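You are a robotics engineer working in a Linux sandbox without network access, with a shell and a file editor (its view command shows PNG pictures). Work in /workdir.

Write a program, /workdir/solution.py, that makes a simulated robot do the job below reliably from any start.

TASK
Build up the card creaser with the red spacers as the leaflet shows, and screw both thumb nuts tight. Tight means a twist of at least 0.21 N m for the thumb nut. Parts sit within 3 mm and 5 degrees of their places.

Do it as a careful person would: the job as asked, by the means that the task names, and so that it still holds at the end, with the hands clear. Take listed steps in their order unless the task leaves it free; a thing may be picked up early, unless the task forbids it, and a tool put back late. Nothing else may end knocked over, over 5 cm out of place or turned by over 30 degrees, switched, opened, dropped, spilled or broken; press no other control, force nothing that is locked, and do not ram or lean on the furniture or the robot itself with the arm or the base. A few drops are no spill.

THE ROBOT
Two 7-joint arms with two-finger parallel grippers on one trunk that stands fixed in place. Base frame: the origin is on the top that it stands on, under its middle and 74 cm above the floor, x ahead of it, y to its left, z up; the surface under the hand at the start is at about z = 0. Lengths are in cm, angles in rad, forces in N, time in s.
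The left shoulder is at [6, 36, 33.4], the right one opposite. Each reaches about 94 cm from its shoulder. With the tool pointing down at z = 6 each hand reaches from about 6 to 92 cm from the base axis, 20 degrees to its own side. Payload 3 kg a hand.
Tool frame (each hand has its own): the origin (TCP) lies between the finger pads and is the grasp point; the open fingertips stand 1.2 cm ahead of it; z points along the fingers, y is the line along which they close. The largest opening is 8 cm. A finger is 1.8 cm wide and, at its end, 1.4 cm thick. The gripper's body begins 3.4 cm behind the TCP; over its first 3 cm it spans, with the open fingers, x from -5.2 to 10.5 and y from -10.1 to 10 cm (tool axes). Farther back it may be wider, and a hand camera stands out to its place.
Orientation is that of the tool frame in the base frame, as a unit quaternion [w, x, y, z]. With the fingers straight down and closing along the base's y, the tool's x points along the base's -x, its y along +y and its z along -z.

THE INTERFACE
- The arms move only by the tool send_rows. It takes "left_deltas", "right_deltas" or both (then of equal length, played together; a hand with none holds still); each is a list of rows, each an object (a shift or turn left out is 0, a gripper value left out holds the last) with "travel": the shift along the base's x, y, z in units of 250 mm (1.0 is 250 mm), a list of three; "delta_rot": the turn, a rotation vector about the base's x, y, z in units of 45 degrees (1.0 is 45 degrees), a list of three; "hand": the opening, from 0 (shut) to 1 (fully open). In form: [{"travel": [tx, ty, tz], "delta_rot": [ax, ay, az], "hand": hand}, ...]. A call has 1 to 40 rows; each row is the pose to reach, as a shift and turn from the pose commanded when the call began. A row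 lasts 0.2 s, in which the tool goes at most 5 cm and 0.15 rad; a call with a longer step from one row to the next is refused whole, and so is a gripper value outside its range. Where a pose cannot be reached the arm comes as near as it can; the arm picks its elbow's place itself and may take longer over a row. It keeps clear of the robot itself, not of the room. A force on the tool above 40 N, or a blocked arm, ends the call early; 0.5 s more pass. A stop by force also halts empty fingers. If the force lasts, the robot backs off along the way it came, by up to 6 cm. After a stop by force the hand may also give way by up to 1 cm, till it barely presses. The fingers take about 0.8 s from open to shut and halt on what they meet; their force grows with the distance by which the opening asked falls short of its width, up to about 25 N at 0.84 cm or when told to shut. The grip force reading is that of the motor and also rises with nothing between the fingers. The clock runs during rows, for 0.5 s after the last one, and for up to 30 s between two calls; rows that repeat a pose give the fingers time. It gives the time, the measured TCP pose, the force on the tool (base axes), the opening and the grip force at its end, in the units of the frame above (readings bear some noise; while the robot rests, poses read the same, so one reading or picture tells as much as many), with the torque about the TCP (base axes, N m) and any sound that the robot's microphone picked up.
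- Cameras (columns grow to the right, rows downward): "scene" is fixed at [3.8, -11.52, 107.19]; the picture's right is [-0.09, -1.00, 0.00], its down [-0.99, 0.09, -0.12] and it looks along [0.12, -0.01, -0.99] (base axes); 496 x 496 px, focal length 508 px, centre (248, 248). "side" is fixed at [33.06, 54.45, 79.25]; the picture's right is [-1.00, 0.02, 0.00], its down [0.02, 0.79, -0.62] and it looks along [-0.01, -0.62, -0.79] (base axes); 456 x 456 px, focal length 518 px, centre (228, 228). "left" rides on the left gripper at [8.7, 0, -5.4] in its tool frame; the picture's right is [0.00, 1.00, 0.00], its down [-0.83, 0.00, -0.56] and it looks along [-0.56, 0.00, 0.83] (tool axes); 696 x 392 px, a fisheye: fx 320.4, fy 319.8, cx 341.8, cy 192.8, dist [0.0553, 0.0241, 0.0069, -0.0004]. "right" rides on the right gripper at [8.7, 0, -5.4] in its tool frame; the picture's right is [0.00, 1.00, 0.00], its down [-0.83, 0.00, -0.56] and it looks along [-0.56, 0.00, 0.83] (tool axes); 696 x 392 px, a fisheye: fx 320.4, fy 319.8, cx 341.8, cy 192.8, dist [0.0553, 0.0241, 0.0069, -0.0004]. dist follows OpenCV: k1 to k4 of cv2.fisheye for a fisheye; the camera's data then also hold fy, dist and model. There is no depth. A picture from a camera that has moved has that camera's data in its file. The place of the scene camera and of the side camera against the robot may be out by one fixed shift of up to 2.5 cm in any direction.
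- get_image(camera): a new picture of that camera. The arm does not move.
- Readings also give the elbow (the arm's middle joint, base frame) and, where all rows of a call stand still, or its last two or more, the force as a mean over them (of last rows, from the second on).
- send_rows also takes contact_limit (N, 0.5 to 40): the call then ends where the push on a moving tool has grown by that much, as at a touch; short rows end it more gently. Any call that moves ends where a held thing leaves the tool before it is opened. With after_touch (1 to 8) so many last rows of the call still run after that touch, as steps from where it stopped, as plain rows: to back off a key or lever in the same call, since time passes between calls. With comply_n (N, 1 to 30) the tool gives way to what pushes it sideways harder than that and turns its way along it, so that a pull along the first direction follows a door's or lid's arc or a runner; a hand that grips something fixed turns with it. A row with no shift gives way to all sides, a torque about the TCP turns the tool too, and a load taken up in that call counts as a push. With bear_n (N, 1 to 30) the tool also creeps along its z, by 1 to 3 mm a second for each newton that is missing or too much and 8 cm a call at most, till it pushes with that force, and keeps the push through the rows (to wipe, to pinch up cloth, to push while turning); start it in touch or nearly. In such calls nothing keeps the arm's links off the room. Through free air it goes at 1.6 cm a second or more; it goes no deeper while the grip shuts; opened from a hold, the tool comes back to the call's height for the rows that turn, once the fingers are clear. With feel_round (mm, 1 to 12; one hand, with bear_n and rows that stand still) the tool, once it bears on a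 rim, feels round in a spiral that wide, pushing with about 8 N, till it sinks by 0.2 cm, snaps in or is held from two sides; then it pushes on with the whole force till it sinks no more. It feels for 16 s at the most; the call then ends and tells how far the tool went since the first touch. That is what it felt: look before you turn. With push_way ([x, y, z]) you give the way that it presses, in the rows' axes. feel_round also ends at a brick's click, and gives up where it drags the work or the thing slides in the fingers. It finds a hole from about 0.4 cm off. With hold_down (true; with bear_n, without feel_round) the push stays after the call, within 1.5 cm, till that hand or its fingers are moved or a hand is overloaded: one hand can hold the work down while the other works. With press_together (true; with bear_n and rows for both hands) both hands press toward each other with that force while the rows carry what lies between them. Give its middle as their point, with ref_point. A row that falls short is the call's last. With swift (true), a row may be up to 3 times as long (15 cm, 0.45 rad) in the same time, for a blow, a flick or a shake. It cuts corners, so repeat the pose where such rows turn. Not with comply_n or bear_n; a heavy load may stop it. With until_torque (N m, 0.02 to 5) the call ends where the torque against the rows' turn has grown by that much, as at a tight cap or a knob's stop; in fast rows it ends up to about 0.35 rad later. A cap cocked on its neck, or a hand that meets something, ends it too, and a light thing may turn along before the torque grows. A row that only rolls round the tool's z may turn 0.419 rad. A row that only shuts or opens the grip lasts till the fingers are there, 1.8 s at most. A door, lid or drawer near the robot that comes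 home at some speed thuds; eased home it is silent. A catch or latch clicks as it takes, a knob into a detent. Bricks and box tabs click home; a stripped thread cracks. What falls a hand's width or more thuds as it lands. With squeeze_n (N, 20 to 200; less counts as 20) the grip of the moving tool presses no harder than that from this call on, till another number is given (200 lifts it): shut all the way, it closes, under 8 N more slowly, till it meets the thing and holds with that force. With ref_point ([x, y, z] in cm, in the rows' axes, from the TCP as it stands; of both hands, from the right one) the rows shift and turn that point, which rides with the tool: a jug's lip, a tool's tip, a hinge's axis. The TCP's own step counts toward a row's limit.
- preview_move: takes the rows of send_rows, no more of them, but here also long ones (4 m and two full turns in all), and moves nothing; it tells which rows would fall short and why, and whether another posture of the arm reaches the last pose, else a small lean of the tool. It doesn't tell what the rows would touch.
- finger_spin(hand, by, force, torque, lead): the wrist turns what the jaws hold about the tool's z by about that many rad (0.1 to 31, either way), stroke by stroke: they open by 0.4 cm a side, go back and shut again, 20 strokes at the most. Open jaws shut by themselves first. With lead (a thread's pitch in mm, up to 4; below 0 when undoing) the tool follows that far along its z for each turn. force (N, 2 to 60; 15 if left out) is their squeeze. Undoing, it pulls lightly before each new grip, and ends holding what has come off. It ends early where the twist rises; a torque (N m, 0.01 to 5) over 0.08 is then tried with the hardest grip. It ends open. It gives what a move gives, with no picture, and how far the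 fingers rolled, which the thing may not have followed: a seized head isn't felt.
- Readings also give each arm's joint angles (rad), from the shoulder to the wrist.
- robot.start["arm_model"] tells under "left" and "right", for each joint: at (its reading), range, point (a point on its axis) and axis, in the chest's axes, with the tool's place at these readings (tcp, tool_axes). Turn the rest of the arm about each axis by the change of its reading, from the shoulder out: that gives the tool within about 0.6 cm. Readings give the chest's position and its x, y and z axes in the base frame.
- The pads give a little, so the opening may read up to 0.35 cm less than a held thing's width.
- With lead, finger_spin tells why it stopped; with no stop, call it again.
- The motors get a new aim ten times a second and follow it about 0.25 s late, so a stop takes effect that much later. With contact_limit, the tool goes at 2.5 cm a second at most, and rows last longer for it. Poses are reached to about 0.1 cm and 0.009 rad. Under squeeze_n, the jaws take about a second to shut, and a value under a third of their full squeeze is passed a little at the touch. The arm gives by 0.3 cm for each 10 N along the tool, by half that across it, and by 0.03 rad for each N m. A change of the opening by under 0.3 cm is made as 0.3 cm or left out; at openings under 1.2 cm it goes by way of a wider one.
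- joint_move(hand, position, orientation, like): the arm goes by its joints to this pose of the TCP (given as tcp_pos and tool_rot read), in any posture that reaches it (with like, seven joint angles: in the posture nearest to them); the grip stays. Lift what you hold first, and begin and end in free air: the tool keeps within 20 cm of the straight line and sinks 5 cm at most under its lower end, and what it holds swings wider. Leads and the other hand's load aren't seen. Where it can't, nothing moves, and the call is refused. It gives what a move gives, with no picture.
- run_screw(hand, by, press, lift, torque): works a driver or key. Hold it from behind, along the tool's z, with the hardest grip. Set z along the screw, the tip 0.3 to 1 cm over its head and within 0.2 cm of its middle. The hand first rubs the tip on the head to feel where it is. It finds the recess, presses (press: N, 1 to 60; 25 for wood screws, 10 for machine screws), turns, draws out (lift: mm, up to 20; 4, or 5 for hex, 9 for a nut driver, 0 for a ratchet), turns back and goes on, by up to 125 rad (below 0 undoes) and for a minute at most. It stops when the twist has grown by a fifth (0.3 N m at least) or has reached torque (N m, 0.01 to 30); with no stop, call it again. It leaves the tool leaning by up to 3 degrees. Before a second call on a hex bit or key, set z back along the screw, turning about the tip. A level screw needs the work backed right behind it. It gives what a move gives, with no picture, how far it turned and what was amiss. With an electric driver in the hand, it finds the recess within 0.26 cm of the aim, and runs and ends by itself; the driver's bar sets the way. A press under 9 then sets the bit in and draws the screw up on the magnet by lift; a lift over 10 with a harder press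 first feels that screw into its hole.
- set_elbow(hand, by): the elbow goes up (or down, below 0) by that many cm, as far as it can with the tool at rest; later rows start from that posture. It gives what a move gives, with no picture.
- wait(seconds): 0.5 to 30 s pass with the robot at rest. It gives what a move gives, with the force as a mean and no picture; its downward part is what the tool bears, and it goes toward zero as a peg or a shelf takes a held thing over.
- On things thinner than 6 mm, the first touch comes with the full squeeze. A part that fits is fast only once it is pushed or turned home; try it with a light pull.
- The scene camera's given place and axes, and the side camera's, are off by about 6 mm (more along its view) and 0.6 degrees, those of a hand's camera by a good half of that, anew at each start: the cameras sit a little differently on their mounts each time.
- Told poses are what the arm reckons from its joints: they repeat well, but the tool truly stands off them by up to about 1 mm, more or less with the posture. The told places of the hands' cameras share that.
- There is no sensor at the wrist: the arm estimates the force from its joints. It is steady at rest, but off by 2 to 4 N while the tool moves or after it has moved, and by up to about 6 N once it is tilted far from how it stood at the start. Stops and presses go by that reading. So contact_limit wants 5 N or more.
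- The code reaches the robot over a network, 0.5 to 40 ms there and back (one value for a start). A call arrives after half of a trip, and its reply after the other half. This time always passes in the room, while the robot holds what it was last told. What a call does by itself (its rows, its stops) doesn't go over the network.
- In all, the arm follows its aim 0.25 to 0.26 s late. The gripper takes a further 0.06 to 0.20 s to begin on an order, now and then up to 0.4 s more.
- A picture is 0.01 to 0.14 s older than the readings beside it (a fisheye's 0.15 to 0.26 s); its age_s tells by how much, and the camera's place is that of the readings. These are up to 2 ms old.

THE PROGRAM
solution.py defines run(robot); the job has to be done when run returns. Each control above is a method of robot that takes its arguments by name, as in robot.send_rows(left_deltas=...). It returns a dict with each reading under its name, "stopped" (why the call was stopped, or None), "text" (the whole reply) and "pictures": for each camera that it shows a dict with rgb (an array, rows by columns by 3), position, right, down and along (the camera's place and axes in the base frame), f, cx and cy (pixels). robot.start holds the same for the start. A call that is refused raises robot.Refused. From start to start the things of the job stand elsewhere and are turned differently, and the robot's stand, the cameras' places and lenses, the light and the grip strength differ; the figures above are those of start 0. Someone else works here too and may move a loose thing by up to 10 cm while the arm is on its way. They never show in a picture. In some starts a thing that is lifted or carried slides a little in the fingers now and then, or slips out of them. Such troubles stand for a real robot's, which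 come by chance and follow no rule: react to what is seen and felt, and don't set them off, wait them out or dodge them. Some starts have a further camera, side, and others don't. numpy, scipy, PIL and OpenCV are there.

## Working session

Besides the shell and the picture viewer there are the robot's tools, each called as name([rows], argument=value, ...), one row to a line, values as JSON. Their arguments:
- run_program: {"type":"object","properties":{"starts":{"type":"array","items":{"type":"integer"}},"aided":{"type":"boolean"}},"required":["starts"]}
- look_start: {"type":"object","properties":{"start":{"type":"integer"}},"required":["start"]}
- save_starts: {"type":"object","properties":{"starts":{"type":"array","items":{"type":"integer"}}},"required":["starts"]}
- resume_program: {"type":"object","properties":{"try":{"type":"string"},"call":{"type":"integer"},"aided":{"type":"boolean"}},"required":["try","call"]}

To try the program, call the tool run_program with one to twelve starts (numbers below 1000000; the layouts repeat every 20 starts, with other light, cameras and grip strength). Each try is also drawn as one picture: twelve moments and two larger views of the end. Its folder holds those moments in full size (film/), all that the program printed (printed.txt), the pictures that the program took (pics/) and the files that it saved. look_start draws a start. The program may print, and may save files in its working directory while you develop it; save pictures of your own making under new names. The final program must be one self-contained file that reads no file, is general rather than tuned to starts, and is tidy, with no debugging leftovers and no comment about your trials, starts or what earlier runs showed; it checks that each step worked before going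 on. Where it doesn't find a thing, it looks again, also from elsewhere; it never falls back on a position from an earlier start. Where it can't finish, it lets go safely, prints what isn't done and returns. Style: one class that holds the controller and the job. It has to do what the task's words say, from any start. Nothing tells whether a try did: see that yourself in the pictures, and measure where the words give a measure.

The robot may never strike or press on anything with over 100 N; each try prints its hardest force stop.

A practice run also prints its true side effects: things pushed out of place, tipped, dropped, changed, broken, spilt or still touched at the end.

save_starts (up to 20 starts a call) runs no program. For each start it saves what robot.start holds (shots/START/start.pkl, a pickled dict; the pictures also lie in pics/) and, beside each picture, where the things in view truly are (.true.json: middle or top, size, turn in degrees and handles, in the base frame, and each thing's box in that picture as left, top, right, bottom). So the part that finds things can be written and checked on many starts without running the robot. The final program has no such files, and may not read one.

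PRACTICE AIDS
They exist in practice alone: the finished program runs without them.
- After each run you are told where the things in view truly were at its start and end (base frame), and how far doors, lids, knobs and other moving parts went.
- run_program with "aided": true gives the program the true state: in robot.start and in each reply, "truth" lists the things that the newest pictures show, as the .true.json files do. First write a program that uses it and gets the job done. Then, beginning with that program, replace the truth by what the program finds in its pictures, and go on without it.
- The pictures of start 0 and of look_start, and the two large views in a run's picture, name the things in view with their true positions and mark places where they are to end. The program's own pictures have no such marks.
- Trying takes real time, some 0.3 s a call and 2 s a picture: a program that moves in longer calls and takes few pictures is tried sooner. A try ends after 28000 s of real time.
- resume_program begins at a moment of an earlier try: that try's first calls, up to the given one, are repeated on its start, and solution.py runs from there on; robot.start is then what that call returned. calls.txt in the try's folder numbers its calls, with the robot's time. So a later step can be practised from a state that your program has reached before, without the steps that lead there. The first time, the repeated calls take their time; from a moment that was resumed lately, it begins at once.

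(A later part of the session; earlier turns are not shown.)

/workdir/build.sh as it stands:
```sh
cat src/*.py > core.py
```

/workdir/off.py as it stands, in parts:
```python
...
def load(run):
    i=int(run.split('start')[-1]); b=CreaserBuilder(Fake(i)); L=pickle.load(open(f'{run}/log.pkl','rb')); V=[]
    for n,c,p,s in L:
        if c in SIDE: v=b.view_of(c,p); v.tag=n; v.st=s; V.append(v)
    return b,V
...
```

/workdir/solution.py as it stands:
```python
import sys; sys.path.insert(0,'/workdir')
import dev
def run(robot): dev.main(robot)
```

```bash
cd /workdir; cat src/40_job*
```

```text
    # ---------------------------------------------------------------- handling parts

    def approach(self, way):
        """Takes the tool to where it looks at a grip from, or sets a part down from."""
        self.make_way_for(way.hand)
        try:
            self.travel(way.hand, way.place - APPROACH * way.axes[:, 2], way.axes, way.joints)
        except Setback:
            self.turned_down.append(way)
            raise

    def lower(self, way, place, axes):
        """Feels its way from there to the table, if the robot agrees, and returns how far it fell short."""
        if "every row is in reach" not in self.preview(way.hand, self.rows(way.hand, place, axes, step=0.4)):
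            self.turned_down.append(way)
            raise Setback(f"the {way.hand} hand cannot get down to {np.round(place)}")
        for _ in range(2):
            self.move(way.hand, place, axes, step=0.4, contact_limit=8)
            short = np.linalg.norm(self.pose(way.hand)[0] - place)
            if short < 0.25:
                break
        return short

    def back_off(self, hand):
        place, axes = self.commanded[hand]
        self.move(hand, place - APPROACH * axes[:, 2], step=1.5)

    def check_hold(self):
        """Makes sure that the jaws still stand at the width of the part that they took."""
        if abs(self.opening(self.held.hand) - self.held.width) > WIDTH_SLACK:
            raise self.loss()

    def take(self, part, grip):
        """Closes the jaws on a part and notes how it sits between them."""
        hand, self.last_kind = grip.hand, part.kind
        loose = 0 if self.upright(part) else 0.1
        turns = [loose, loose, 0.1 if part.kind == "bridge" else loose]
        self.set_jaws(hand, grip.opening)
        self.approach(grip)
        far = self.look(hand)
        shifts = [(x, y, 0) for x in (0, 0.5, -0.5) for y in (0, 0.5, -0.5)]
        seen = self.seek(far, part, [0.3, 0.3, loose * (abs(part.axes[2, 2]) > 0.1), *turns], shifts)
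        if seen.merit < CLOSE_MERIT:
            self.in_doubt = True
            self.turned_down.append(grip)
            self.phantoms.append(part.centre)
            raise Setback(f"the {part.kind} is no longer where it was")
        turn = self.turn(UP, (self.bearing(seen) - self.bearing(part) + np.pi / 2) % np.pi - np.pi / 2)
        short = self.lower(grip, seen.centre + turn @ (grip.place - part.centre), turn @ grip.axes)
        self.in_doubt = True
        near = self.look(hand)
        seen = self.fit([far, near], seen, [0.2, 0.2, 0.1, *turns], (6, 3, 2))
        agreement = max(seen.agreement[1], self.fit([near], seen, [0.2, 0.2, 0.2, *turns], (6, 3, 2)).agreement[0])
        if short > 0.25 or agreement < 0.4:
            self.turned_down.append(grip)
            self.back_off(hand)
            raise Setback(f"the {part.kind} is not between the fingers")
        self.set_jaws(hand, 0)
        view = self.look(hand)
        if abs(self.opening(hand) - grip.width) > WIDTH_SLACK:
            self.turned_down.append(grip)
            self.set_jaws(hand, grip.opening)
            self.back_off(hand)
            raise Setback(f"the jaws did not close on the {part.kind}")
        place, axes = self.pose(hand)
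        turn = self.turn(UP, grip.skew)
        seen.centre, seen.axes = place + axes @ ((turn @ (seen.centre - place)) @ axes * [1, 0, 1]), turn @ seen.axes
        gripped = self.fit([view], seen, [0.1, 0.1, loose, *turns], (6, 3, 2))
        self.held = Record(kind=part.kind, hand=hand, centre=((seen.centre + gripped.centre) / 2 - place) @ axes,
                           axes=axes.T @ gripped.axes, width=grip.width, agreement=gripped.agreement[0])
        self.parts = [other for other in self.parts if other is not part]
        self.in_doubt = False

    def inspect_hold(self):
        """Looks whether the held part has slid in the fingers, and notes where it is now."""
        held = self.held
        view = self.look(held.hand)
        self.check_hold()
        place, axes = self.pose(held.hand)
        expected = Record(kind=held.kind, centre=place + axes @ held.centre, axes=axes @ held.axes)
        seen = self.fit([view], expected, [0, 0.05, 0.2, 0, 0.1, 0], (6, 3, 2), axes)
        slide = (seen.centre - expected.centre) @ axes
        if (np.linalg.norm(slide) > 0.2 or abs(slide[2]) > 0.08 or np.abs(seen.axes - expected.axes).max() > 0.025
                or seen.agreement[0] < 0.8 * held.agreement):
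            shifts = [(x, 0, z) for x in (0, 0.35, -0.35) for z in (0, 0.3, 0.6, 0.9, -0.3)]
            seen = self.seek(view, expected, IN_PADS, shifts, axes)
            held.centre, held.axes = (seen.centre - place) @ axes, axes.T @ seen.axes

    def let_go(self):
        held, self.held = self.held, None
        self.set_jaws(held.hand, held.width + JAW_PLAY)

    def set_down(self):
        """Puts the held part on a free spot and looks where it has come to rest."""
        self.inspect_hold()
        way, moved = self.open_spot()
        self.approach(way)
        self.lower(way, way.place, way.axes)
        self.check_hold()
        self.let_go()
        self.parts.append(moved)
        self.back_off(way.hand)
        shifts = [(x, y, 0) for x in np.linspace(-1.8, 1.8, 7) for y in (0, 0.6, -0.6)]
        turning = 0.1 * (moved.kind == "bridge" or not self.upright(moved))
        seen = self.seek(self.look(way.hand), moved, [0.3, 0.3, 0, 0, 0, turning], shifts, self.turn(UP, way.yaw))
        if seen.merit < CLOSE_MERIT:
            self.in_doubt = True
            raise Setback(f"the {moved.kind} is not where it was put")
        moved.centre, moved.axes = seen.centre, seen.axes

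    def bring_out(self, part, grip):
        """Moves a part that lies awkwardly to an open spot, and turns it toward standing as it should."""
        self.take(part, grip)
        self.back_off(grip.hand)
        self.set_down()

    def clear_tight_spots(self):
        """Brings out the parts that the growing stacks would shut in, and those that the robot barely gets at."""
        for part in list(self.parts):
            if (part.kind == "short spacer" or len(self.turned_down) > 2 or self.over(part, self.next_seat())
                    or self.ready(part, finished=True)):
                continue
            later = self.awkward_grip(part, finished=True)
            if later is None or later.gap < AMPLE_GAP:
                now = self.awkward_grip(part)
                if now is not None and (later is None or later.guard <= later.gap or now.gap > later.gap + 0.05):
                    self.bring_out(part, now)

    def fetch(self, seat):
        """Takes hold of a part for a seat from straight above, bringing one out or turning it first if need be."""
        for _ in range(4):
            parts = [part for part in self.parts if part.kind == seat.kind]
            parts = [part for part in parts if self.over(part, seat)] or parts
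            ways = [(part, grip) for part in parts if self.stance(part.kind, part.axes[2, 2]) == STANDING
                    for grip in self.grips(part, self.fitters(seat.sides))[:1]]
            if ways:
                part, grip = max(ways, key=lambda way: min(way[1].gap, 0.8)
                                 - 0.05 * np.linalg.norm(way[0].centre - seat.centre))
                self.take(part, grip)
                return part
            ways = [(part, grip) for part in parts for grip in [self.awkward_grip(part)] if grip is not None]
            if not ways:
                self.turned_down, self.in_doubt = [], True
                self.phantoms += [part.centre for part in parts]
                raise Setback(f"no hand gets at a {seat.kind}" if parts else f"no {seat.kind} is to be seen")
            self.bring_out(*max(ways, key=lambda way: way[1].score))
        raise Setback(f"no {seat.kind} can be taken from above")

    @staticmethod
    def over(part, seat):
        return np.linalg.norm((part.centre - seat.centre)[:2]) < 0.6

    # ---------------------------------------------------------------- building

    def seated_pose(self, seat):
        """The tool's pose with the held part on its seat."""
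        held = self.held
        axes = self.fitting_axes(held.hand)
        axes = self.levelled(axes @ held.axes) @ held.axes.T
        if seat.kind == "bridge":
            skew = self.heading(seat.axes[:, 0]) - self.heading(axes @ held.axes[:, 0])
            axes = self.turn(UP, (skew + np.pi / 2) % np.pi - np.pi / 2) @ axes
        return seat.centre + self.aim(held.hand, seat) - axes @ held.centre, axes

    def aim(self, hand, seat):
        return np.mean([self.aims[hand, side] for side in seat.sides], 0)

    def start_thread(self, hand):
        """Turns the held nut a little while bearing on the stud, and tells by a light pull whether it has caught."""
        rows = [{"delta_rot": [0, 0, -k / 8]} for k in range(1, 9)]
        self.call("send_rows", **{hand + "_deltas": rows}, bear_n=4)
        self.commanded[hand] = self.pose(hand)
        return self.move(hand, self.pose(hand)[0] + 0.6 * UP, step=0.06, contact_limit=7) is not None

    def thread_on(self, seat):
        """Lowers the held part onto its shaft as far as the gripper can follow, trying round about if it is blocked."""
        hand = self.held.hand
        foot = seat.centre[2] - KINDS[seat.kind].height / 2
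        place, axes = self.seated_pose(seat)
        self.travel(hand, place + (SHAFT_TIP + 2 - foot) * UP, axes)
        for nudge in NUDGES:
            self.inspect_hold()
            if abs(self.level_tilt(self.held.axes)) > (0.04 if seat.kind == "nut" else 0.15):
                raise Setback(f"the {seat.kind} has turned in the fingers")
            place, axes = self.seated_pose(seat)
            place = place + axes[:, :2] @ nudge
            self.swing_to(hand, self.joints(hand), place + (SHAFT_TIP + 1 - foot) * UP, axes)
            lowest = SHAFT_TIP + 0.5 + HAND_BOXES[0, 5] + 7 * abs(axes[2, 0])
            self.move(hand, np.r_[place[:2], max(place[2], lowest)], step=0.13, contact_limit=FITTING_PUSH)
            self.check_hold()
            reached = foot + self.pose(hand)[0][2] - place[2]
            slid_on = reached < max(foot + 0.35, SHAFT_SHOULDER - 0.5)
            if slid_on if seat.kind != "nut" else not slid_on and self.start_thread(hand):
                return
            self.move(hand, place + (SHAFT_TIP + 1.5 - foot) * UP, step=0.5, contact_limit=15)
            if slid_on:
                self.held.axes = self.held.axes * [1, -1, -1]
                raise Setback("the nut slides over the thread, so it is upside down")
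        raise Setback(f"the {seat.kind} does not go on its shaft")

    def rise(self, hand):
        """Takes the tool straight up, clear of the shafts."""
        place = self.commanded[hand][0]
        self.move(hand, np.r_[place[:2], max(place[2], SHAFT_TIP + 5)], step=1.5)

    def inspect_seat(self, hand, seat):
        """Looks at a seat from two sides, and gives the part that is on it or is stuck above it, if there is one."""
        expected = seat.centre + self.aim(hand, seat)
        self.make_way_for(hand)
        views = []
        for axes in self.turn(UP, SIDE[hand] * np.radians([0, -90, 90])) @ self.fitting_axes(hand):
            if len(views) < 2:
                with suppress(Refusal):
                    self.travel(hand, expected * [1, 1, 0] + (SHAFT_TIP + 5) * UP, axes)
                    views.append(self.look(hand))
        if not views:
            raise Setback(f"the seat of the {seat.kind} cannot be looked at")
        foot = seat.centre[2] - KINDS[seat.kind].height / 2
        guesses = [Record(kind=seat.kind, centre=expected + lift * UP, axes=seat.axes)
                   for lift in (0, 0.4, SHAFT_SHOULDER - foot, SHAFT_TIP - foot) if lift >= 0]
        fits = [self.fit(views, guess, [0.1, 0.1, 0.2, 0, 0, 0], (6, 3, 2)) for guess in guesses]
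        for part in fits:
            part.merit = np.mean([self.merit(view, part) for view in views])
            part.seated = abs(part.centre[2] - expected[2]) < 0.4
        best = max(fits, key=lambda part: part.merit + 0.1 * part.seated)
        return best if best.merit > SEAT_MERIT else None

    def lean_on_nut(self, hand, seat):
        """Turns a nut in slow strokes that are long enough for the pads to slide over its ribs."""
        place = seat.centre + self.aim(hand, seat) + (KINDS["nut"].grip - KINDS["nut"].height / 2) * UP
        for start in (0.6, 0.45, 0.3):
            axes = self.turn(UP, start) @ self.fitting_axes(hand)
            self.move(hand, place, axes)
            self.set_jaws(hand, 0)
            self.move(hand, place, self.turn(UP, -THREAD.stroke) @ axes, roll=0.05, contact_limit=20)
            self.set_jaws(hand, 2 * KINDS["nut"].radius + JAW_PLAY)

    def tighten(self, hand, seat):
        """Runs a nut down until the twist rises, leans on it, and makes sure that it then takes the twist at once."""
        rolled, leant = 0.0, False
        for _ in range(7):
            reply = self.call("finger_spin", hand=hand, by=float(np.clip(THREAD.roll - rolled, 4, 18)),
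                              lead=THREAD.pitch_mm, torque=THREAD.twist)
            self.commanded[hand] = self.pose(hand)
            rolled += reply.get("fingers rolled", 0)
            if "twist" in (reply["stopped"] or ""):
                if leant:
                    return
                self.lean_on_nut(hand, seat)
                leant = True
        raise Setback("the nut does not get tight")

    def fill(self, seat):
        """Puts a part on its seat and makes sure that it is there."""
        part = self.fetch(seat)
        hand = self.held.hand
        if not (seat.kind == "nut" and self.over(part, seat) and self.start_thread(hand)):
            self.back_off(hand)
            self.thread_on(seat)
        self.in_doubt = True
        try:
            if seat.kind == "nut":
                self.held = None
                self.tighten(hand, seat)
        finally:
            self.held = None
            self.set_jaws(hand, max(self.opening(hand), 2 * KINDS[seat.kind].radius + JAW_PLAY))
            self.rise(hand)
        part = self.inspect_seat(hand, seat)
        if part is None or not part.seated:
            raise Setback(f"the {seat.kind} is not on its seat")
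        seat.filled, self.in_doubt = True, False

    def next_seat(self):
        return next((seat for seat in self.seats if not seat.filled), None)

    def take_stock(self):
        """Finds out how things stand, at the start and after a setback: on the table, and on the next seat."""
        started = bool(self.seats)
        self.park()
        self.survey()
        seat = self.next_seat()
        if started and seat is not None and seat.kind in self.missing():
            part = self.inspect_seat(self.fitters(seat.sides)[0], seat)
            if part is not None and part.seated and seat.kind != "nut":
                seat.filled = True
            elif part is not None:
                self.parts.append(part)
        self.in_doubt = False
        self.clear_tight_spots()

    def recover(self):
        """Frees the hand after a setback: a part that is still held is stood on the table."""
        if self.held is not None:
            self.set_down()

    def withdraw(self):
        """Leaves the hands empty and clear. A part without a free spot is lowered where it is and let go."""
        try:
            self.recover()
        except Setback:
            if self.held is not None:
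                hand = self.held.hand
                with suppress(Setback):
                    self.move(hand, self.pose(hand)[0] * [1, 1, 0], step=0.5, contact_limit=8)
                    self.let_go()
                    self.back_off(hand)
        with suppress(Setback):
            self.park()

    def build(self):
        while self.setbacks < TRIES and not (self.seats and self.seats[-1].filled):
            try:
                self.recover()
                if self.in_doubt:
                    self.take_stock()
                self.fill(self.next_seat())
                self.setbacks = 0
            except Setback as setback:
                print(f"Setback: {setback}.")
                self.setbacks += 1
        self.withdraw()
        undone = [seat.kind for seat in self.seats if not seat.filled]
        if undone or not self.seats:
            print("Not done:", ", ".join(undone) or "anything")
        else:
            print("The creaser is built and both nuts are tight.")


def run(robot):
    CreaserBuilder(robot).build()
```

```bash
cd /workdir; ls runs/041_start152; sed -n 488,508p runs/041_start152/calls.txt | cut -c1-300; python3 - <<'E'
import pickle
c=pickle.load(open('runs/041_start152/calls.pkl','rb'))
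print(type(c),len(c))
for i,x in enumerate(c):
    s=str(x)
    if 'passed its limit' in s:
        for y in c[i-4:i+2]:
            print(str(y)[:1500]); print()
E
```

```text
calls.pkl
calls.txt
film
film.png
log.pkl
pics
printed.txt
solution.py
trace.txt
488 696.4 s send_rows
489 698.5 s send_rows
490 700.3 s send_rows
491 763.1 s finger_spin
492 831.2 s finger_spin
493 833.7 s send_rows
494 835.3 s send_rows
495 840.5 s send_rows
496 842.0 s send_rows
497 844.2 s send_rows
498 845.1 s send_rows
499 850.2 s send_rows
500 851.2 s send_rows
501 853.3 s send_rows
502 854.4 s send_rows
503 859.6 s send_rows
504 860.9 s send_rows
505 868.0 s finger_spin
506 888.9 s finger_spin
507 889.6 s send_rows
508 890.7 s send_rows
<class 'list'> 589
('send_rows', {'left_deltas': [{'travel': [0.0, 0.0, 0.0], 'delta_rot': [0.0, 0.0, 0.15278874520738928]}, {'travel': [0.0, 0.0, 0.0], 'delta_rot': [0.0, 0.0, 0.30557749041477855]}, {'travel': [0.0, 0.0, 0.0], 'delta_rot': [0.0, 0.0, 0.4583662356221678]}, {'travel': [0.0, 0.0, 0.0], 'delta_rot': [0.0, 0.0, 0.6111549808295571]}, {'travel': [0.0, 0.0, 0.0], 'delta_rot': [0.0, 0.0, 0.7639437260369464]}, {'travel': [0.0, 0.0, 0.0], 'delta_rot': [0.0, 0.0, 0.9167324712443355]}, {'travel': [0.0, 0.0, 0.0], 'delta_rot': [0.0, 0.0, 1.069521216451725]}, {'travel': [0.0, 0.0, 0.0], 'delta_rot': [0.0, 0.0, 1.2095775674984046]}]}, {'stopped': None, 'text': "t: 853.3\nleft_tcp_pos: [23.52, -0.09, 14.56]\nleft_tool_rot: [-0.002, 0.593, 0.805, -0.003]\nleft_force: [1.3, -1.6, 0.8]\nleft_torque: [0.25, 0.09, 0.04]\nleft_opening: 3.78\nleft_grip_force: 0.1\nleft_joint angles: [0.616, -0.073, 0.517, 2.723, 0.093, 0.483, -0.218]\nleft_elbow: [7.6, 29.9, 65.39]\nright_tcp_pos: [37.0, -43.98, 45.99]\nright_tool_rot: [-0.001, -0.001, 1.0, 0.001]\nright_force: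 [-1.1, 0.9, -0.7]\nright_torque: [-0.12, -0.29, 0.04]\nright_opening: 3.82\nright_grip_force: 0.0\nright_joint angles: [-0.255, -0.757, 0.002, 2.421, 0.002, 1.482, -0.257]\nright_elbow: [-9.19, -32.0, 62.01]\nleft joints allow a turn about the tool's z of: [3.491, -2.269]\nchest position: [0.0, -0.0, 33.38]\nchest axes: [[1.0, 0.0, 0.0], [0.0, 1.0, 0.0], [0.0, 0.0, 1.0]]", 't': 853.3, 'left_tcp_pos': [23.52, -0.09, 14.56], 'left_tool_rot': [-0

('send_rows', {'left_deltas': [{'hand': 0.0}]}, {'stopped': None, 'text': "t: 854.4\nleft_tcp_pos: [23.51, -0.09, 14.55]\nleft_tool_rot: [-0.002, 0.593, 0.805, -0.003]\nleft_force: [0.7, -1.9, 1.0]\nleft_mean force: [0.97, -1.6, 1.1]\nleft_torque: [0.43, -0.21, 0.15]\nleft_opening: 2.66\nleft_grip_force: 35.7\nleft_joint angles: [0.618, -0.073, 0.517, 2.723, 0.091, 0.483, -0.218]\nleft_elbow: [7.6, 29.9, 65.39]\nright_tcp_pos: [37.0, -43.98, 45.99]\nright_tool_rot: [-0.001, -0.001, 1.0, 0.001]\nright_force: [-1.2, 0.9, -0.7]\nright_mean force: [-1.09, 0.95, -0.72]\nright_torque: [-0.1, -0.31, 0.03]\nright_opening: 3.82\nright_grip_force: 0.0\nright_joint angles: [-0.255, -0.757, 0.002, 2.421, 0.002, 1.482, -0.257]\nright_elbow: [-9.19, -32.0, 62.01]\nleft joints allow a turn about the tool's z of: [3.491, -2.269]\nchest position: [0.0, -0.0, 33.38]\nchest axes: [[1.0, 0.0, 0.0], [0.0, 1.0, 0.0], [0.0, 0.0, 1.0]]", 't': 854.4, 'left_tcp_pos': [23.51, -0.09, 14.55], 'left_tool_rot': [-0.002, 0.593, 0.805, -0.003], 'left_force': [0.7, -1.9, 1.0], 'left_mean force': [0.97, -1.6, 1.1], 'left_torque': [0.43, -0.21, 0.15], 'left_opening': 2.66, 'left_grip_force': 35.7, 'left_joint angles': [0.618, -0.073, 0.517, 2.723, 0.091, 0.483, -0.218], 'left_elbow': [7.6, 29.9, 65.39], 'right_tcp_pos': [37.0, -43.98, 45.99], 'right_tool_rot': [-0.001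, -0.001, 1.0, 0.001], 'right_force': [-1.2, 0.9, -0.7], 'right_mean force': [-1.09, 0.95, -0.72], 'right_torque': [-0.1, -0.31, 0.03], 'right_ope

('send_rows', {'left_deltas': [{'travel': [0.0, 0.0, 0.0], 'delta_rot': [0.0, 0.0, -0.06366197717888361]}, {'travel': [0.0, 0.0, 0.0], 'delta_rot': [0.0, 0.0, -0.12732395435776722]}, {'travel': [0.0, 0.0, 0.0], 'delta_rot': [0.0, 0.0, -0.19098593153665086]}, {'travel': [0.0, 0.0, 0.0], 'delta_rot': [0.0, 0.0, -0.25464790871553444]}, {'travel': [0.0, 0.0, 0.0], 'delta_rot': [0.0, 0.0, -0.318309885894418]}, {'travel': [0.0, 0.0, 0.0], 'delta_rot': [0.0, 0.0, -0.3819718630733017]}, {'travel': [0.0, 0.0, 0.0], 'delta_rot': [0.0, 0.0, -0.4456338402521853]}, {'travel': [0.0, 0.0, 0.0], 'delta_rot': [0.0, 0.0, -0.5092958174310689]}, {'travel': [0.0, 0.0, 0.0], 'delta_rot': [0.0, 0.0, -0.5729577946099524]}, {'travel': [0.0, 0.0, 0.0], 'delta_rot': [0.0, 0.0, -0.636619771788836]}, {'travel': [0.0, 0.0, 0.0], 'delta_rot': [0.0, 0.0, -0.7002817489677198]}, {'travel': [0.0, 0.0, 0.0], 'delta_rot': [0.0, 0.0, -0.7639437261466034]}, {'travel': [0.0, 0.0, 0.0], 'delta_rot': [0.0, 0.0, -0.827605703325487]}, {'travel': [0.0, 0.0, 0.0], 'delta_rot': [0.0, 0.0, -0.8912676805043706]}, {'travel': [0.0, 0.0, 0.0], 'delta_rot': [0.0, 0.0, -0.9549296576832541]}, {'travel': [0.0, 0.0, 0.0], 'delta_rot': [0.0, 0.0, -1.0185916348621378]}, {'travel': [0.0, 0.0, 0.0], 'delta_rot': [0.0, 0.0, -1.0822536120410216]}, {'travel': [0.0, 0.0, 0.0], 'delta_rot': [0.0, 0.0, -1.1459155892199049]}, {'travel': [0.0, 0.0, 0.0], 'delta_rot': [0.0, 0.0, -1.2095775663987887]}, {'travel': [0.0, 0.0, 0.0], 'delta_rot': [0

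('send_rows', {'left_deltas': [{'hand': 0.475}]}, {'stopped': None, 'text': "t: 860.9\nleft_tcp_pos: [23.55, -0.12, 14.56]\nleft_tool_rot: [0.001, 0.924, 0.382, 0.0]\nleft_force: [-0.5, -1.2, 0.9]\nleft_mean force: [-0.34, -1.24, 0.95]\nleft_torque: [0.0, -0.11, -0.04]\nleft_opening: 3.74\nleft_grip_force: 0.1\nleft_joint angles: [0.679, -0.07, 0.452, 2.723, 0.068, 0.48, -1.288]\nleft_elbow: [7.8, 29.91, 65.41]\nright_tcp_pos: [37.0, -43.98, 45.99]\nright_tool_rot: [-0.001, -0.001, 1.0, 0.001]\nright_force: [-1.0, 1.0, -0.7]\nright_mean force: [-1.07, 0.96, -0.71]\nright_torque: [-0.12, -0.28, 0.04]\nright_opening: 3.82\nright_grip_force: 0.1\nright_joint angles: [-0.255, -0.757, 0.002, 2.421, 0.002, 1.482, -0.257]\nright_elbow: [-9.19, -32.0, 62.01]\nleft joints allow a turn about the tool's z of: [2.269, -3.316]\nchest position: [0.0, -0.0, 33.38]\nchest axes: [[1.0, 0.0, 0.0], [0.0, 1.0, 0.0], [0.0, 0.0, 1.0]]", 't': 860.9, 'left_tcp_pos': [23.55, -0.12, 14.56], 'left_tool_rot': [0.001, 0.924, 0.382, 0.0], 'left_force': [-0.5, -1.2, 0.9], 'left_mean force': [-0.34, -1.24, 0.95], 'left_torque': [0.0, -0.11, -0.04], 'left_opening': 3.74, 'left_grip_force': 0.1, 'left_joint angles': [0.679, -0.07, 0.452, 2.723, 0.068, 0.48, -1.288], 'left_elbow': [7.8, 29.91, 65.41], 'right_tcp_pos': [37.0, -43.98, 45.99], 'right_tool_rot': [-0.001, -0.001, 1.0, 0.001], 'right_force': [-1.0, 1.0, -0.7], 'right_mean force': [-1.07, 0.96, -0.71], 'right_torque': [-0.12, -0.28, 0.04], 'right_ope

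('finger_spin', {'hand': 'left', 'by': 4.0, 'lead': 1.25, 'torque': 0.26}, {'stopped': 'the force on the tool passed its limit at 40 N (the readings are from after the stop); the commanded pose is now the measured one', 'text': 't: 868.0\nleft_tcp_pos: [23.64, -0.21, 14.55]\nleft_tool_rot: [-0.002, 0.972, -0.234, 0.0]\nleft_force: [0.6, -1.7, 1.0]\nleft_torque: [0.07, 0.12, -0.01]\nleft_opening: 2.74\nleft_grip_force: 20.0\nleft_joint angles: [0.744, -0.063, 0.382, 2.716, 0.045, 0.489, -2.531]\nleft_elbow: [8.09, 29.9, 65.4]\nright_tcp_pos: [37.0, -43.98, 45.99]\nright_tool_rot: [-0.001, -0.001, 1.0, 0.001]\nright_force: [-1.1, 0.7, -0.6]\nright_torque: [-0.09, -0.3, 0.03]\nright_opening: 3.82\nright_grip_force: 0.0\nright_joint angles: [-0.255, -0.757, 0.002, 2.421, 0.002, 1.482, -0.257]\nright_elbow: [-9.19, -32.0, 62.01]\nchest position: [0.0, -0.0, 33.38]\nchest axes: [[1.0, 0.0, 0.0], [0.0, 1.0, 0.0], [0.0, 0.0, 1.0]]\nstops so far: 1, the hardest at 40 N\nstopped: the force on the tool passed its limit at 40 N (the readings are from after the stop); the commanded pose is now the measured one\nfingers rolled: 1.1\nstrokes: 2', 't': 868.0, 'left_tcp_pos': [23.64, -0.21, 14.55], 'left_tool_rot': [-0.002, 0.972, -0.234, 0.0], 'left_force': [0.6, -1.7, 1.0], 'left_torque': [0.07, 0.12, -0.01], 'left_opening': 2.74, 'left_grip_force': 20.0, 'left_joint angles': [0.744, -0.063, 0.382, 2.716, 0.045, 0.489, -2.531], 'left_elbow': [8.09, 29.9, 65.4], 'right_tcp_pos': [37.0, -43.9

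('finger_spin', {'hand': 'left', 'by': 4.0, 'lead': 1.25, 'torque': 0.26}, {'stopped': 'the twist at the wrist rose to the torque asked for', 'text': 't: 888.9\nleft_tcp_pos: [23.61, -0.25, 14.5]\nleft_tool_rot: [-0.002, 0.404, 0.915, 0.001]\nleft_force: [1.2, -2.7, 1.0]\nleft_mean force: [1.19, -2.72, 0.86]\nleft_torque: [0.2, 0.02, -0.07]\nleft_opening: 4.28\nleft_grip_force: 0.0\nleft_joint angles: [0.59, -0.066, 0.541, 2.716, 0.075, 0.487, 0.234]\nleft_elbow: [7.79, 29.69, 65.39]\nright_tcp_pos: [37.0, -43.98, 45.99]\nright_tool_rot: [-0.001, -0.001, 1.0, 0.001]\nright_force: [-1.0, 0.8, -0.8]\nright_mean force: [-0.95, 0.81, -0.75]\nright_torque: [-0.09, -0.29, 0.05]\nright_opening: 3.82\nright_grip_force: 0.1\nright_joint angles: [-0.255, -0.757, 0.002, 2.421, 0.002, 1.482, -0.257]\nright_elbow: [-9.19, -32.0, 62.01]\nchest position: [0.0, -0.0, 33.38]\nchest axes: [[1.0, 0.0, 0.0], [0.0, 1.0, 0.0], [0.0, 0.0, 1.0]]\nstops so far: 1, the hardest at 40 N\nfingers rolled: 0.297\nstrokes: 2\nstopped: the twist at the wrist rose to the torque asked for', 't': 888.9, 'left_tcp_pos': [23.61, -0.25, 14.5], 'left_tool_rot': [-0.002, 0.404, 0.915, 0.001], 'left_force': [1.2, -2.7, 1.0], 'left_mean force': [1.19, -2.72, 0.86], 'left_torque': [0.2, 0.02, -0.07], 'left_opening': 4.28, 'left_grip_force': 0.0, 'left_joint angles': [0.59, -0.066, 0.541, 2.716, 0.075, 0.487, 0.234], 'left_elbow': [7.79, 29.69, 65.39], 'right_tcp_pos': [37.0, -43.98, 45.99], 'right_tool_rot': [-0.001, -
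```

```bash
cd /workdir; cat src/00_head* src/10_motion*
```

```text
"""Builds up the card creaser as its leaflet shows and tightens both thumb nuts.

Lengths are in cm, angles in rad and forces in N, all in the robot's base frame.
"""
from collections import namedtuple
from contextlib import suppress
from itertools import islice, product
from types import SimpleNamespace as Record

import cv2
import numpy as np
from scipy.optimize import least_squares
from scipy.spatial.transform import Rotation

# The leaflet's steps: what goes on the shaft at the yellow dot and on the one at the black dot.
STEPS = [("collar", "collar"), ("wheel", "roller"), ("spacer", "spacer"), ("wheel", "roller"),
         ("collar", "collar"), ("bridge",), ("nut", "nut")]

# Half the width between the jaws, half the length, height, radii of end face and bore, height of the grip, colour.
KINDS = {
    "collar": Record(radius=1.4, reach=1.4, height=1.2, rim=1.38, bore=0.76, grip=1.35, colour="steel"),
    "wheel": Record(radius=2.8, reach=2.8, height=1.6, rim=2.55, bore=0.76, grip=1.35, colour="yellow"),
    "roller": Record(radius=2.8, reach=2.8, height=1.6, rim=2.78, bore=0.76, grip=1.35, colour="black"),
    "spacer": Record(radius=1.3, reach=1.3, height=4.8, rim=1.29, bore=0.72, grip=4.2, colour="red"),
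    "short spacer": Record(radius=1.3, reach=1.3, height=3.2, rim=1.29, bore=0.72, grip=2.6, colour="blue"),
    "bridge": Record(radius=1.5, reach=4.7, height=1.0, rim=1.5, bore=0.46, grip=1.35, colour="green"),
    "nut": Record(radius=1.4, reach=1.4, height=1.8, rim=1.36, bore=0.42, grip=1.7, colour="yellow"),
}
# The turned parts' upper halves, as radius and height from the bore outward.
PROFILES = {
    "collar": [(0.72, 0.48), (0.84, 0.6), (1.34, 0.6), (1.4, 0.54)],
    "wheel": [(0.72, 0.68), (0.84, 0.8), (2.44, 0.8), (2.5, 0.74), (2.5, 0.21), (2.8, 0.01)],
    "roller": [(0.72, 0.68), (0.84, 0.8), (2.68, 0.8), (2.8, 0.68)],
    "spacer": [(0.72, 2.28), (0.84, 2.4), (1.24, 2.4), (1.3, 2.34)],
    "short spacer": [(0.72, 1.48), (0.84, 1.6), (1.24, 1.6), (1.3, 1.54)],
    "nut": [(0.4, 0.89), (0.41, 0.9), (1.3, 0.9), (1.36, 0.82)],
}
THREAD = Record(pitch_mm=1.25, roll=36, twist=0.26, stroke=1.1)

# The creaser's base in its own frame: y runs from the black dot's shaft to the yellow dot's.
PLATE = np.array([4.905, 7.40, 1.4])
SHAFT_Y = 2.85
SHAFT_SHOULDER, SHAFT_TIP = 11.7, 13.6
DOT = Record(x=-3.895, radius=0.59)
SCREW = Record(y=8.67, z=0.72, radius=0.495)
LEAFLET = Record(half_width=21.0, height=26.5, lean=0.55)
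# The walls behind the leaflet and to the right of the base, each in the form of a very large ball.
WALL = Record(behind=20.0, right=64.0, radius=1000.0)
WORK_RADIUS = 60

# The gripper as boxes in the tool frame (x, y, z from and to): palm, motor, camera, camera stalk.
HAND_BOXES = np.array([[-2.2, 2.2, -10.2, 10.2, -10.5, -3.4], [-5.2, -2.0, -1.9, 1.9, -8.0, -4.1],
                       [6.6, 10.7, -1.9, 1.9, -7.6, -3.3], [2.0, 8.0, -0.8, 0.8, -10.0, -5.5]])
CORNERS = np.array([corner for box in HAND_BOXES for corner in product(*box.reshape(3, 2))])
PAD = Record(ahead=1.2, half_width=0.9)
# How far down a part's side the pads must reach: on a creasing wheel, past its ridge.
LEAST_BITE, WHEEL_BITE = 0.55, 1.05
# A finger's thickness, with the stretch of the tool's z over which it holds.
FINGER = [(1.4, -0.7, 1.2), (2.0, -2.0, -0.7), (2.6, -3.4, -2.0)]
# How much wider than a part the jaws open, how wide at most, and how far off its width they may read when shut.
JAW_PLAY, WIDEST, WIDTH_SLACK = 1.0, 8.0, 0.65
BRIDGE_HOLDS = [0, -1.5, 1.5, -3, 3]
# How far a fit may shift and turn a part: about the axes of the tool that holds it, and when it has fallen.
IN_PADS = [0.2, 0.05, 0.2, 0, 0.1, 0]
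ANY_POSE = [0.3, 0.3, 0.3, 0.2, 0.2, 0.2]
APPROACH = 7.0
# How far the robot keeps a hand off the foot and the column of its own arm and of the other one.
OWN_GUARD, OTHER_GUARD = (2.0, 1.8), (2.8, 4.2)
# What a search for a grip goes through: the tool's leans and number of headings, its shifts off a round part's middle
# and above the table, the elbow's swings, the jaws' offsets to one side and their skews against the bridge. pinch is
# how far short of a round part's widest place the pads may end, least the room to spare toward things and guards.
Search = namedtuple("Search", "tilts headings shifts lifts swings asides skews pinch least",
                    defaults=(np.radians([0, -20, -10, 12, 24, 35, 45]), 24, [0], [0], [0], [0], [0], 0, (0, 0)))
FROM_ABOVE = Search(tilts=[0.0], least=(0, 0.6))
FINE_SEARCH = Search(tilts=np.radians([0, -24, -21, -18, -14, -10, -5, 8, 16, 24, 32, 40, 45, 48, 51, 60]), headings=48,
                     shifts=[0, 0.45, -0.45, 0.7], lifts=[0, 0.25, 0.5], least=(0, -0.6))
WIDER_SEARCHES = [Search(), FINE_SEARCH, Search(swings=[0.5, -0.5, 1, -1])]
LAST_SEARCHES = [FINE_SEARCH._replace(least=(-0.25, -1.2), **more) for more in [
    {"swings": [0, 0.5, -0.5]},
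    {"asides": [1, -1, 0.5, -0.5]},
    {"skews": [0.3, -0.3, 0.55, -0.55, 0.75, -0.75]},
    {"shifts": [1.15, -1.15, -1.3], "pinch": 0.5, "asides": [0, 1, -1, 0.5, -0.5]}]]
AMPLE_GAP = 0.5
# The leans in which the tool sets a part down, and how far a part may lean then and still come to rest as meant.
RELEASE_TILTS, SAFE_LEAN = np.radians(np.arange(-27, 56)), np.radians(19)
# The ways in which a part can rest, the best first. Only a nut has a wrong way up: its thread does not catch then.
STANDING, LYING, UPSIDE_DOWN = range(3)
SIDE = {"left": 1, "right": -1}
UP = np.array([0.0, 0.0, 1.0])

# Poses of the left hand (x, y, z, yaw and tilt in degrees); the right hand takes their mirror images.
PARK = (37, 44, 46, 0, 0)
OPEN_AIR = (32, 8, 30, 0, 0)
LOOKOUTS = [(36, 24, 34, 0, 20), (26, 6, 34, -180, 10), (20, -8, 34, -90, 20)]
MORE_LOOKOUTS = [(13, -9, 34, -90, 10), (42, 2, 36, 0, 25), (40, 40, 34, -180, 5)]
# Places of the tool beside the base, in its own x and y, from which its camera still has the base in view.
VIEW_SHIFTS = np.array([(0, 0), (6, 0), (0, 6), (0, -6), (6, 6), (6, -6), (12, 0), (6, 12), (6, -12)])

# The table as a grid of cells for plan views, and the least step in colour that counts as an edge.
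CELL = 0.2
GRID = np.stack(np.meshgrid(np.arange(-6, 68, CELL), np.arange(-64, 64, CELL), indexing="ij"), -1)
EDGE_CONTRAST = 0.09
CREASE = 0.5
# The least merit of a part in a survey, from close by and on its seat.
LEAST_MERIT, CLOSE_MERIT, SEAT_MERIT = 0.6, 0.45, 0.33
# The rank of a fallen part from which on it needs no further look.
SURE_RANK = 0.65
# The least answer to a stencil, and what is taken off the rank for a propped pose.
COLOUR_DOUBTS, STEEL_DOUBTS = (0.3, 0.03), (0.12, 0.09)

# Where to try a part next that does not go on its shaft, in the tool's x and y.
NUDGES = [(0, 0), (0, 0), (0.15, 0), (-0.15, 0), (0, 0.15), (0, -0.15), (0.3, 0), (-0.3, 0)]
FITTING_PUSH = 9
TRIES = 12


class Setback(Exception):
    """A step did not work out as planned."""


class Refusal(Setback):
    """A move cannot be made."""


class CreaserBuilder:
    """The controller and the job."""

    def __init__(self, robot):
        self.robot = robot
        self.state = dict(robot.start)
        self.arms = robot.start["arm_model"]
        self.chest = np.array(robot.start["chest position"], float)
        self.commanded = {hand: self.pose(hand) for hand in SIDE}
        self.mounts = {hand: np.zeros(6) for hand in SIDE}
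        self.parts = []
        self.base = None
        self.leaflet = None
        self.seats = []
        self.aims = {}
        self.held = None
        self.last_kind = None
        self.turned_down = []
        self.phantoms = []
        self.in_doubt = True
        self.setbacks = 0
        self.parked = {hand: self.parked_arm(hand) for hand in SIDE}

    # ---------------------------------------------------------------- geometry

    @staticmethod
    def turn(axis, angle):
        """Rotation matrices about a vector, for one angle or an array of them."""
        return Rotation.from_rotvec(np.multiply.outer(angle, np.asarray(axis, float))).as_matrix()

    @classmethod
    def tool_axes(cls, yaw, tilt=0.0):
        """The tool pointing down, leant about its closing line (camera side up) and turned about z."""
        return cls.turn(UP, yaw) @ cls.turn([0, 1, 0], tilt) @ np.diag([-1.0, 1.0, -1.0])

    @staticmethod
    def heading(direction):
        return np.arctan2(direction[..., 1], direction[..., 0])

    # ---------------------------------------------------------------- the arms' model

    def forward(self, hand, joints):
        """Points and axes of all joints, and the tool's pose, for each row of joint angles."""
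        arm = self.arms[hand]
        axes = np.tile(np.eye(3), (len(joints), 1, 1))
        origin = np.tile(self.chest, (len(joints), 1))
        points, lines = [], []
        for point, line, angle in zip(np.array(arm["point"]), np.array(arm["axis"]), (joints - arm["at"]).T):
            points.append(axes @ point + origin)
            lines.append(axes @ line)
            axes = axes @ self.turn(line / np.linalg.norm(line), angle)
            origin = points[-1] - axes @ point
        return (np.stack(points, 1), np.stack(lines, 1), axes @ arm["tcp"] + origin,
                axes @ np.transpose(arm["tool_axes"]))

    def inverse(self, hand, places, axes, swing=0.0, start=None):
        """Joint angles for tool poses with the elbow swung out by a set angle, and which of them are reached."""
        low, high = np.transpose(self.arms[hand]["range"]) + [[0.06], [-0.06]]
        if start is None:
            bearing = self.heading(places - 20 * axes[:, :, 2] - self.forward(hand, np.zeros((1, 7)))[0][0, 1])
            roll = SIDE[hand] * (self.heading(axes[:, :, 1]) - np.pi / 2 - bearing)
            start = np.tile([0.0, 0.3, 0.0, 2.2, 0.0, 1.0, 0.0], (len(places), 1))
            start[:, 0] = -SIDE[hand] * bearing
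            start[:, 2] = swing
            start[:, 6] = (roll + 1.25 * np.pi) % (2 * np.pi) - 1.25 * np.pi
        joints = start
        for _ in range(20):
            points, lines, tcp, tool = self.forward(hand, joints)
            error = np.hstack([(places - tcp) / 30, Rotation.from_matrix(axes @ tool.swapaxes(1, 2)).as_rotvec()])
            if np.abs(error).max() < 1e-4:
                break
            rates = np.concatenate([np.cross(lines, tcp[:, None] - points) / 30, lines], 2)
            rates[:, 2] = 0
            step = (rates @ np.linalg.solve(rates.swapaxes(1, 2) @ rates + 1e-3 * np.eye(6), error[..., None]))[..., 0]
            joints = np.clip(joints + step / np.maximum(1, np.abs(step).max(1, keepdims=True) / 0.5), low, high)
        return joints, np.linalg.norm(error, axis=1) < 3e-3

    def arm_balls(self, hand, joints):
        """Balls (x, y, z, radius) that cover an arm: six for the upper arm, then elbow to wrist, then the hand."""
        points, lines, tcp, tool = self.forward(hand, joints)
        shoulder, upper, elbow, wrist = points[:, 1], points[:, 2], points[:, 3], points[:, 4]
        forearm = lines[:, 4] * np.sign(np.sum(lines[:, 4] * (wrist - elbow), 1, keepdims=True))
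        balls = [(shoulder + k * lines[:, 1], 6) for k in (-7, 0, 7)]
        balls += [(shoulder + k * (upper - shoulder), 6) for k in (0.25, 0.5, 0.75)]
        balls += [(elbow + k * lines[:, 3], 6) for k in (-5.5, 0, 5.5)]
        balls += [(wrist - back * forearm - SIDE[hand] * aside * lines[:, 5], radius) for back, aside, radius in
                  [(32, 0, 6), (26, 0, 6), (20, 0, 6), (14, 6, 4.5), (7, 8.5, 4.5), (0, 8, 5.5), (0, 0, 5.3)]]
        balls += [(tcp + tool @ place, radius) for place, radius in
                  [([0, 0, -25.2], 4.5), ([0, 0, -20.7], 5), ([0, 0, -14.5], 4.8), ([-4.5, 4.5, -12.5], 3),
                   ([0, 0, -2], 11)]]
        return np.stack([np.c_[centre, np.full(len(joints), radius)] for centre, radius in balls], 1)

    def parked_arm(self, hand):
        place, axes = self.post(hand, PARK)
        return self.arm_balls(hand, self.inverse(hand, place[None], axes[None])[0])[0]

    @staticmethod
    def trunk_balls(hand=None, share=1.0):
        """Balls that cover the camera post and the arms' feet, with a share of the guard that a hand must keep."""
        balls = [(0, 0, z, radius) for z, radius in [(0.5, 4.5), (2, 4.5), (3.5, 4.6), (7, 2.6)]]
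        balls += [(x, y, 9.65, 1) for x in np.arange(6.3, -8, -1) for y in (-1.75, -0.9, 0, 0.9, 1.75)
                  if x > 5 or abs(y) > 1]
        balls += [(-0.37 * k, 0, 10 + k, 2.7 if k < 12 else 4.5) for k in range(0, 70, 4)]
        for arm, y in zip(SIDE, (36, -36)):
            foot, column = (0, 0) if hand is None else OWN_GUARD if arm == hand else OTHER_GUARD
            feet = [(6, y, 1, 7.5), (6, y, 7, 6.8), (-2, y, 6, 6.5)]
            feet += [(x, y + aside, 1.5, 6) for x in (-3, 2) for aside in (-3.5, 3.5)]
            balls += [(*place, radius + share * foot) for *place, radius in feet]
            balls += [(6, y, z, 6 + share * column) for z in (14, 20, 26, 33)]
        return np.array(balls, float)

    @staticmethod
    def box_gap(places, axes, boxes, balls):
        """For each tool pose, the least distance from boxes in the tool frame to any ball."""
        local = ((balls[:, :3] - places[:, None]) @ axes).astype(np.float32)
        gaps = [np.linalg.norm(np.maximum(np.maximum(box[0::2] - local, local - box[1::2]), 0), axis=2)
                for box in np.asarray(boxes, np.float32)]
        return (np.min(gaps, 0) - balls[:, 3]).min(1, initial=np.inf)

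    @staticmethod
    def finger_boxes(opening):
        return [[-0.95, 0.95, *sorted([side * opening / 2, side * (opening / 2 + thick)]), back, front]
                for side in (1, -1) for thick, back, front in FINGER]

    def hand_gap(self, places, axes, opening, balls):
        """The room that the gripper has to spare beyond its margins, for each tool pose."""
        return np.minimum(self.box_gap(places, axes, HAND_BOXES, balls) - 0.4,
                          2 * (self.box_gap(places, axes, self.finger_boxes(opening), balls) - 0.1))

    def arm_gap(self, hand, joints, balls):
        """The room that the arm has to spare from elbow to wrist, for each row of joint angles."""
        arm = self.arm_balls(hand, joints)[:, 6:-1]
        gaps = np.linalg.norm(arm[:, :, None, :3] - balls[:, :3], axis=3) - arm[:, :, None, 3] - balls[:, 3]
        return np.minimum(gaps.min((1, 2)), (arm[..., 2] - arm[..., 3]).min(1)) - 0.5

    # ---------------------------------------------------------------- moving

    @staticmethod
    def other(hand):
        return "right" if hand == "left" else "left"

    def call(self, control, **arguments):
        try:
            reply = getattr(self.robot, control)(**arguments)
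        except self.robot.Refused as refusal:
            raise Refusal(f"the robot refused {control}: {refusal}") from None
        self.state.update(reply)
        if self.held is not None and "left the tool" in (reply.get("stopped") or ""):
            self.commanded[self.held.hand] = self.pose(self.held.hand)
            raise self.loss()
        return reply

    def loss(self):
        """Notes that the held part is gone, and takes the hand off the shaft if it is over one."""
        kind, hand = self.held.kind, self.held.hand
        self.in_doubt = True
        self.let_go()
        if min(np.linalg.norm((self.pose(hand)[0] - self.shaft(side))[:2]) for side in (0, 1)) < 3.5:
            self.rise(hand)
        return Setback(f"the {kind} slipped out of the fingers")

    def pose(self, hand):
        w, x, y, z = self.state[hand + "_tool_rot"]
        return np.array(self.state[hand + "_tcp_pos"], float), Rotation.from_quat([x, y, z, w]).as_matrix()

    def joints(self, hand):
        return np.array(self.state[hand + "_joint angles"], float)

    def opening(self, hand):
        return self.state[hand + "_opening"]

    def rows(self, hand, place, axes=None, step=2.5, roll=0.12):
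        """Rows that lead in a straight line from the pose last commanded to a new one."""
        origin, tool = self.commanded[hand]
        turn = np.zeros(3) if axes is None else Rotation.from_matrix(axes @ tool.T).as_rotvec()
        angle = np.linalg.norm(turn) + 1e-9
        count = min(40, int(max(np.linalg.norm(place - origin) / step, angle / roll)) + 1)
        return [{"travel": ((place - origin) * k / count / 25).tolist(),
                 "delta_rot": (turn * min(1, roll * k / angle) / (np.pi / 4)).tolist()} for k in range(1, count + 1)]

    def move(self, hand, place, axes=None, step=2.5, roll=0.12, **options):
        """Moves in a straight line and returns why the move was stopped, if it was."""
        rows = self.rows(hand, place, axes, step, roll)
        stopped = self.call("send_rows", **{hand + "_deltas": rows}, **options)["stopped"]
        self.note_command(hand, place, self.commanded[hand][1] if axes is None else axes, stopped)
        return stopped

    def preview(self, hand, rows):
        return self.call("preview_move", **{hand + "_deltas": rows})["text"]

    def note_command(self, hand, place, axes, stopped):
        """Keeps the commanded pose, which the arm follows more steadily than corrections from its readings."""
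        arrived = not stopped and np.linalg.norm(self.pose(hand)[0] - place) < 0.4
        self.commanded[hand] = (place, axes) if arrived else self.pose(hand)

    def set_jaws(self, hand, opening):
        self.call("send_rows", **{hand + "_deltas": [{"hand": float(np.clip(opening / WIDEST, 0, 1))}]})

    def swing_to(self, hand, joints, place=None, axes=None):
        """Goes by the joints, in legs short enough to stay on the path that was checked. A knock uses up tries."""
        start = self.joints(hand)
        legs = int(np.abs(joints - start)[:6].max() / 0.8) + 1
        for leg, like in enumerate(np.linspace(start, joints, legs + 1)[1:], 1):
            tcp, tool = (value[0] for value in self.forward(hand, like[None])[2:])
            if leg == legs and place is not None:
                tcp, tool = place, axes
            x, y, z, w = Rotation.from_matrix(tool).as_quat().tolist()
            stopped = self.call("joint_move", hand=hand, position=tcp.tolist(), orientation=[w, x, y, z],
                                like=like.tolist())["stopped"]
            self.note_command(hand, tcp, tool, stopped)
            if stopped:
                self.in_doubt = True
                self.setbacks += TRIES // 3
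                raise Setback(f"the {hand} arm met something on its way")

    def obstacles(self, hand, room, other_arm):
        """What a hand has to keep clear of, and what its arm has to."""
        return [np.vstack([room, self.trunk_balls(hand, share), other_arm + [0, 0, 0, share * OTHER_GUARD[1]]])
                for share in (1, 0.45)]

    def routes(self, hand, joints, place, axes):
        """Lists of postures on clear ways to a pose: directly, or up and toward the open, across and down again."""
        other = self.other(hand)
        for_hand, for_arm = self.obstacles(hand, self.room_balls(), self.arm_balls(other, self.joints(other)[None])[0])
        boxes = [*HAND_BOXES, *self.finger_boxes(self.opening(hand)), *self.load_boxes(hand)]
        origin, tool = self.pose(hand)
        ends, places = np.array([self.joints(hand), joints]), np.array([origin, place])
        narrow = []
        for pull, height in product((0, 0.35, 0.7), (0, 14, 22, 30, 38)):
            raised = places + pull * (self.post(hand, OPEN_AIR)[0] - places) * [1, 1, 0]
            raised[:, 2] = np.maximum(raised[:, 2], height)
            above, reached = self.inverse(hand, raised, np.array([tool, axes]), start=ends)
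            postures = [ends[0], *above[reached & (np.linalg.norm(raised - places, axis=1) > 1)], ends[1]]
            path = np.vstack([np.linspace(a, b, int(np.abs(b - a).max() / 0.06) + 2)
                              for a, b in zip(postures, postures[1:])])
            tcp, tools = self.forward(hand, path)[2:]
            gaps = np.minimum.reduce([self.box_gap(tcp, tools, boxes, for_hand), self.arm_gap(hand, path, for_arm),
                                      tcp[:, 2] - (5 if self.leaflet else LEAFLET.height + 2)])
            apart = np.minimum(*[np.linalg.norm((tcp - end)[:, :2], axis=1) for end in (tcp[0], tcp[-1])])
            spare = (gaps - np.minimum(2, min(gaps[0], gaps[-1], 1.0) - 0.3 + 0.25 * apart)).min()
            if spare >= 0:
                yield postures[1:]
            elif gaps.min() > min(gaps[0], gaps[-1], 0.6) - 0.3:
                narrow.append((spare, postures[1:]))
        for _, postures in sorted(narrow, key=lambda way: -way[0]):
            yield postures

    def travel(self, hand, place, axes, joints=None):
        """Takes the tool through free air to a pose, by another way if the robot refuses one."""
        if joints is None:
            (joints,), (reached,) = self.inverse(hand, place[None], axes[None])
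            if not reached:
                raise Setback(f"the {hand} hand does not reach {np.round(place)}")
        for skipped in (0, 1, 3, 6):
            postures = next(islice(self.routes(hand, joints, place, axes), skipped, None), None)
            if postures is None:
                break
            try:
                for posture in postures[:-1]:
                    self.swing_to(hand, posture)
                self.swing_to(hand, joints, place, axes)
            except Refusal:
                continue
            if np.linalg.norm(self.pose(hand)[0] - place) < 1:
                return
        raise Refusal(f"the {hand} arm has no clear way to {np.round(place)}")

    def post(self, hand, post):
        """One of the fixed poses for parking and looking, on a hand's own side."""
        x, y, z, yaw, tilt = post
        return np.array([x, SIDE[hand] * y, z], float), self.tool_axes(np.radians(SIDE[hand] * yaw), np.radians(tilt))

    def take_post(self, hand, post):
        place, axes = self.post(hand, post)
        here, tool = self.pose(hand)
        if np.linalg.norm(here - place) > 0.5 or np.abs(tool - axes).max() > 0.05:
            self.travel(hand, place, axes)

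    def make_way_for(self, hand):
        self.take_post(self.other(hand), PARK)

    def park(self):
        for hand in sorted(SIDE, key=lambda hand: -SIDE[hand] * self.pose(hand)[0][1]):
            self.take_post(hand, PARK)
```

```bash
cd /workdir; sh build.sh; cp core.py solution.py; cp core.py final2.py; python3 -m py_compile solution.py && echo ok; python3 -m pyflakes solution.py 2>/dev/null; grep -n "open(\|pickle\|np.load\|imwrite\|truth" solution.py; awk 'length>120' solution.py | wc -l
```

```text
ok
0
```

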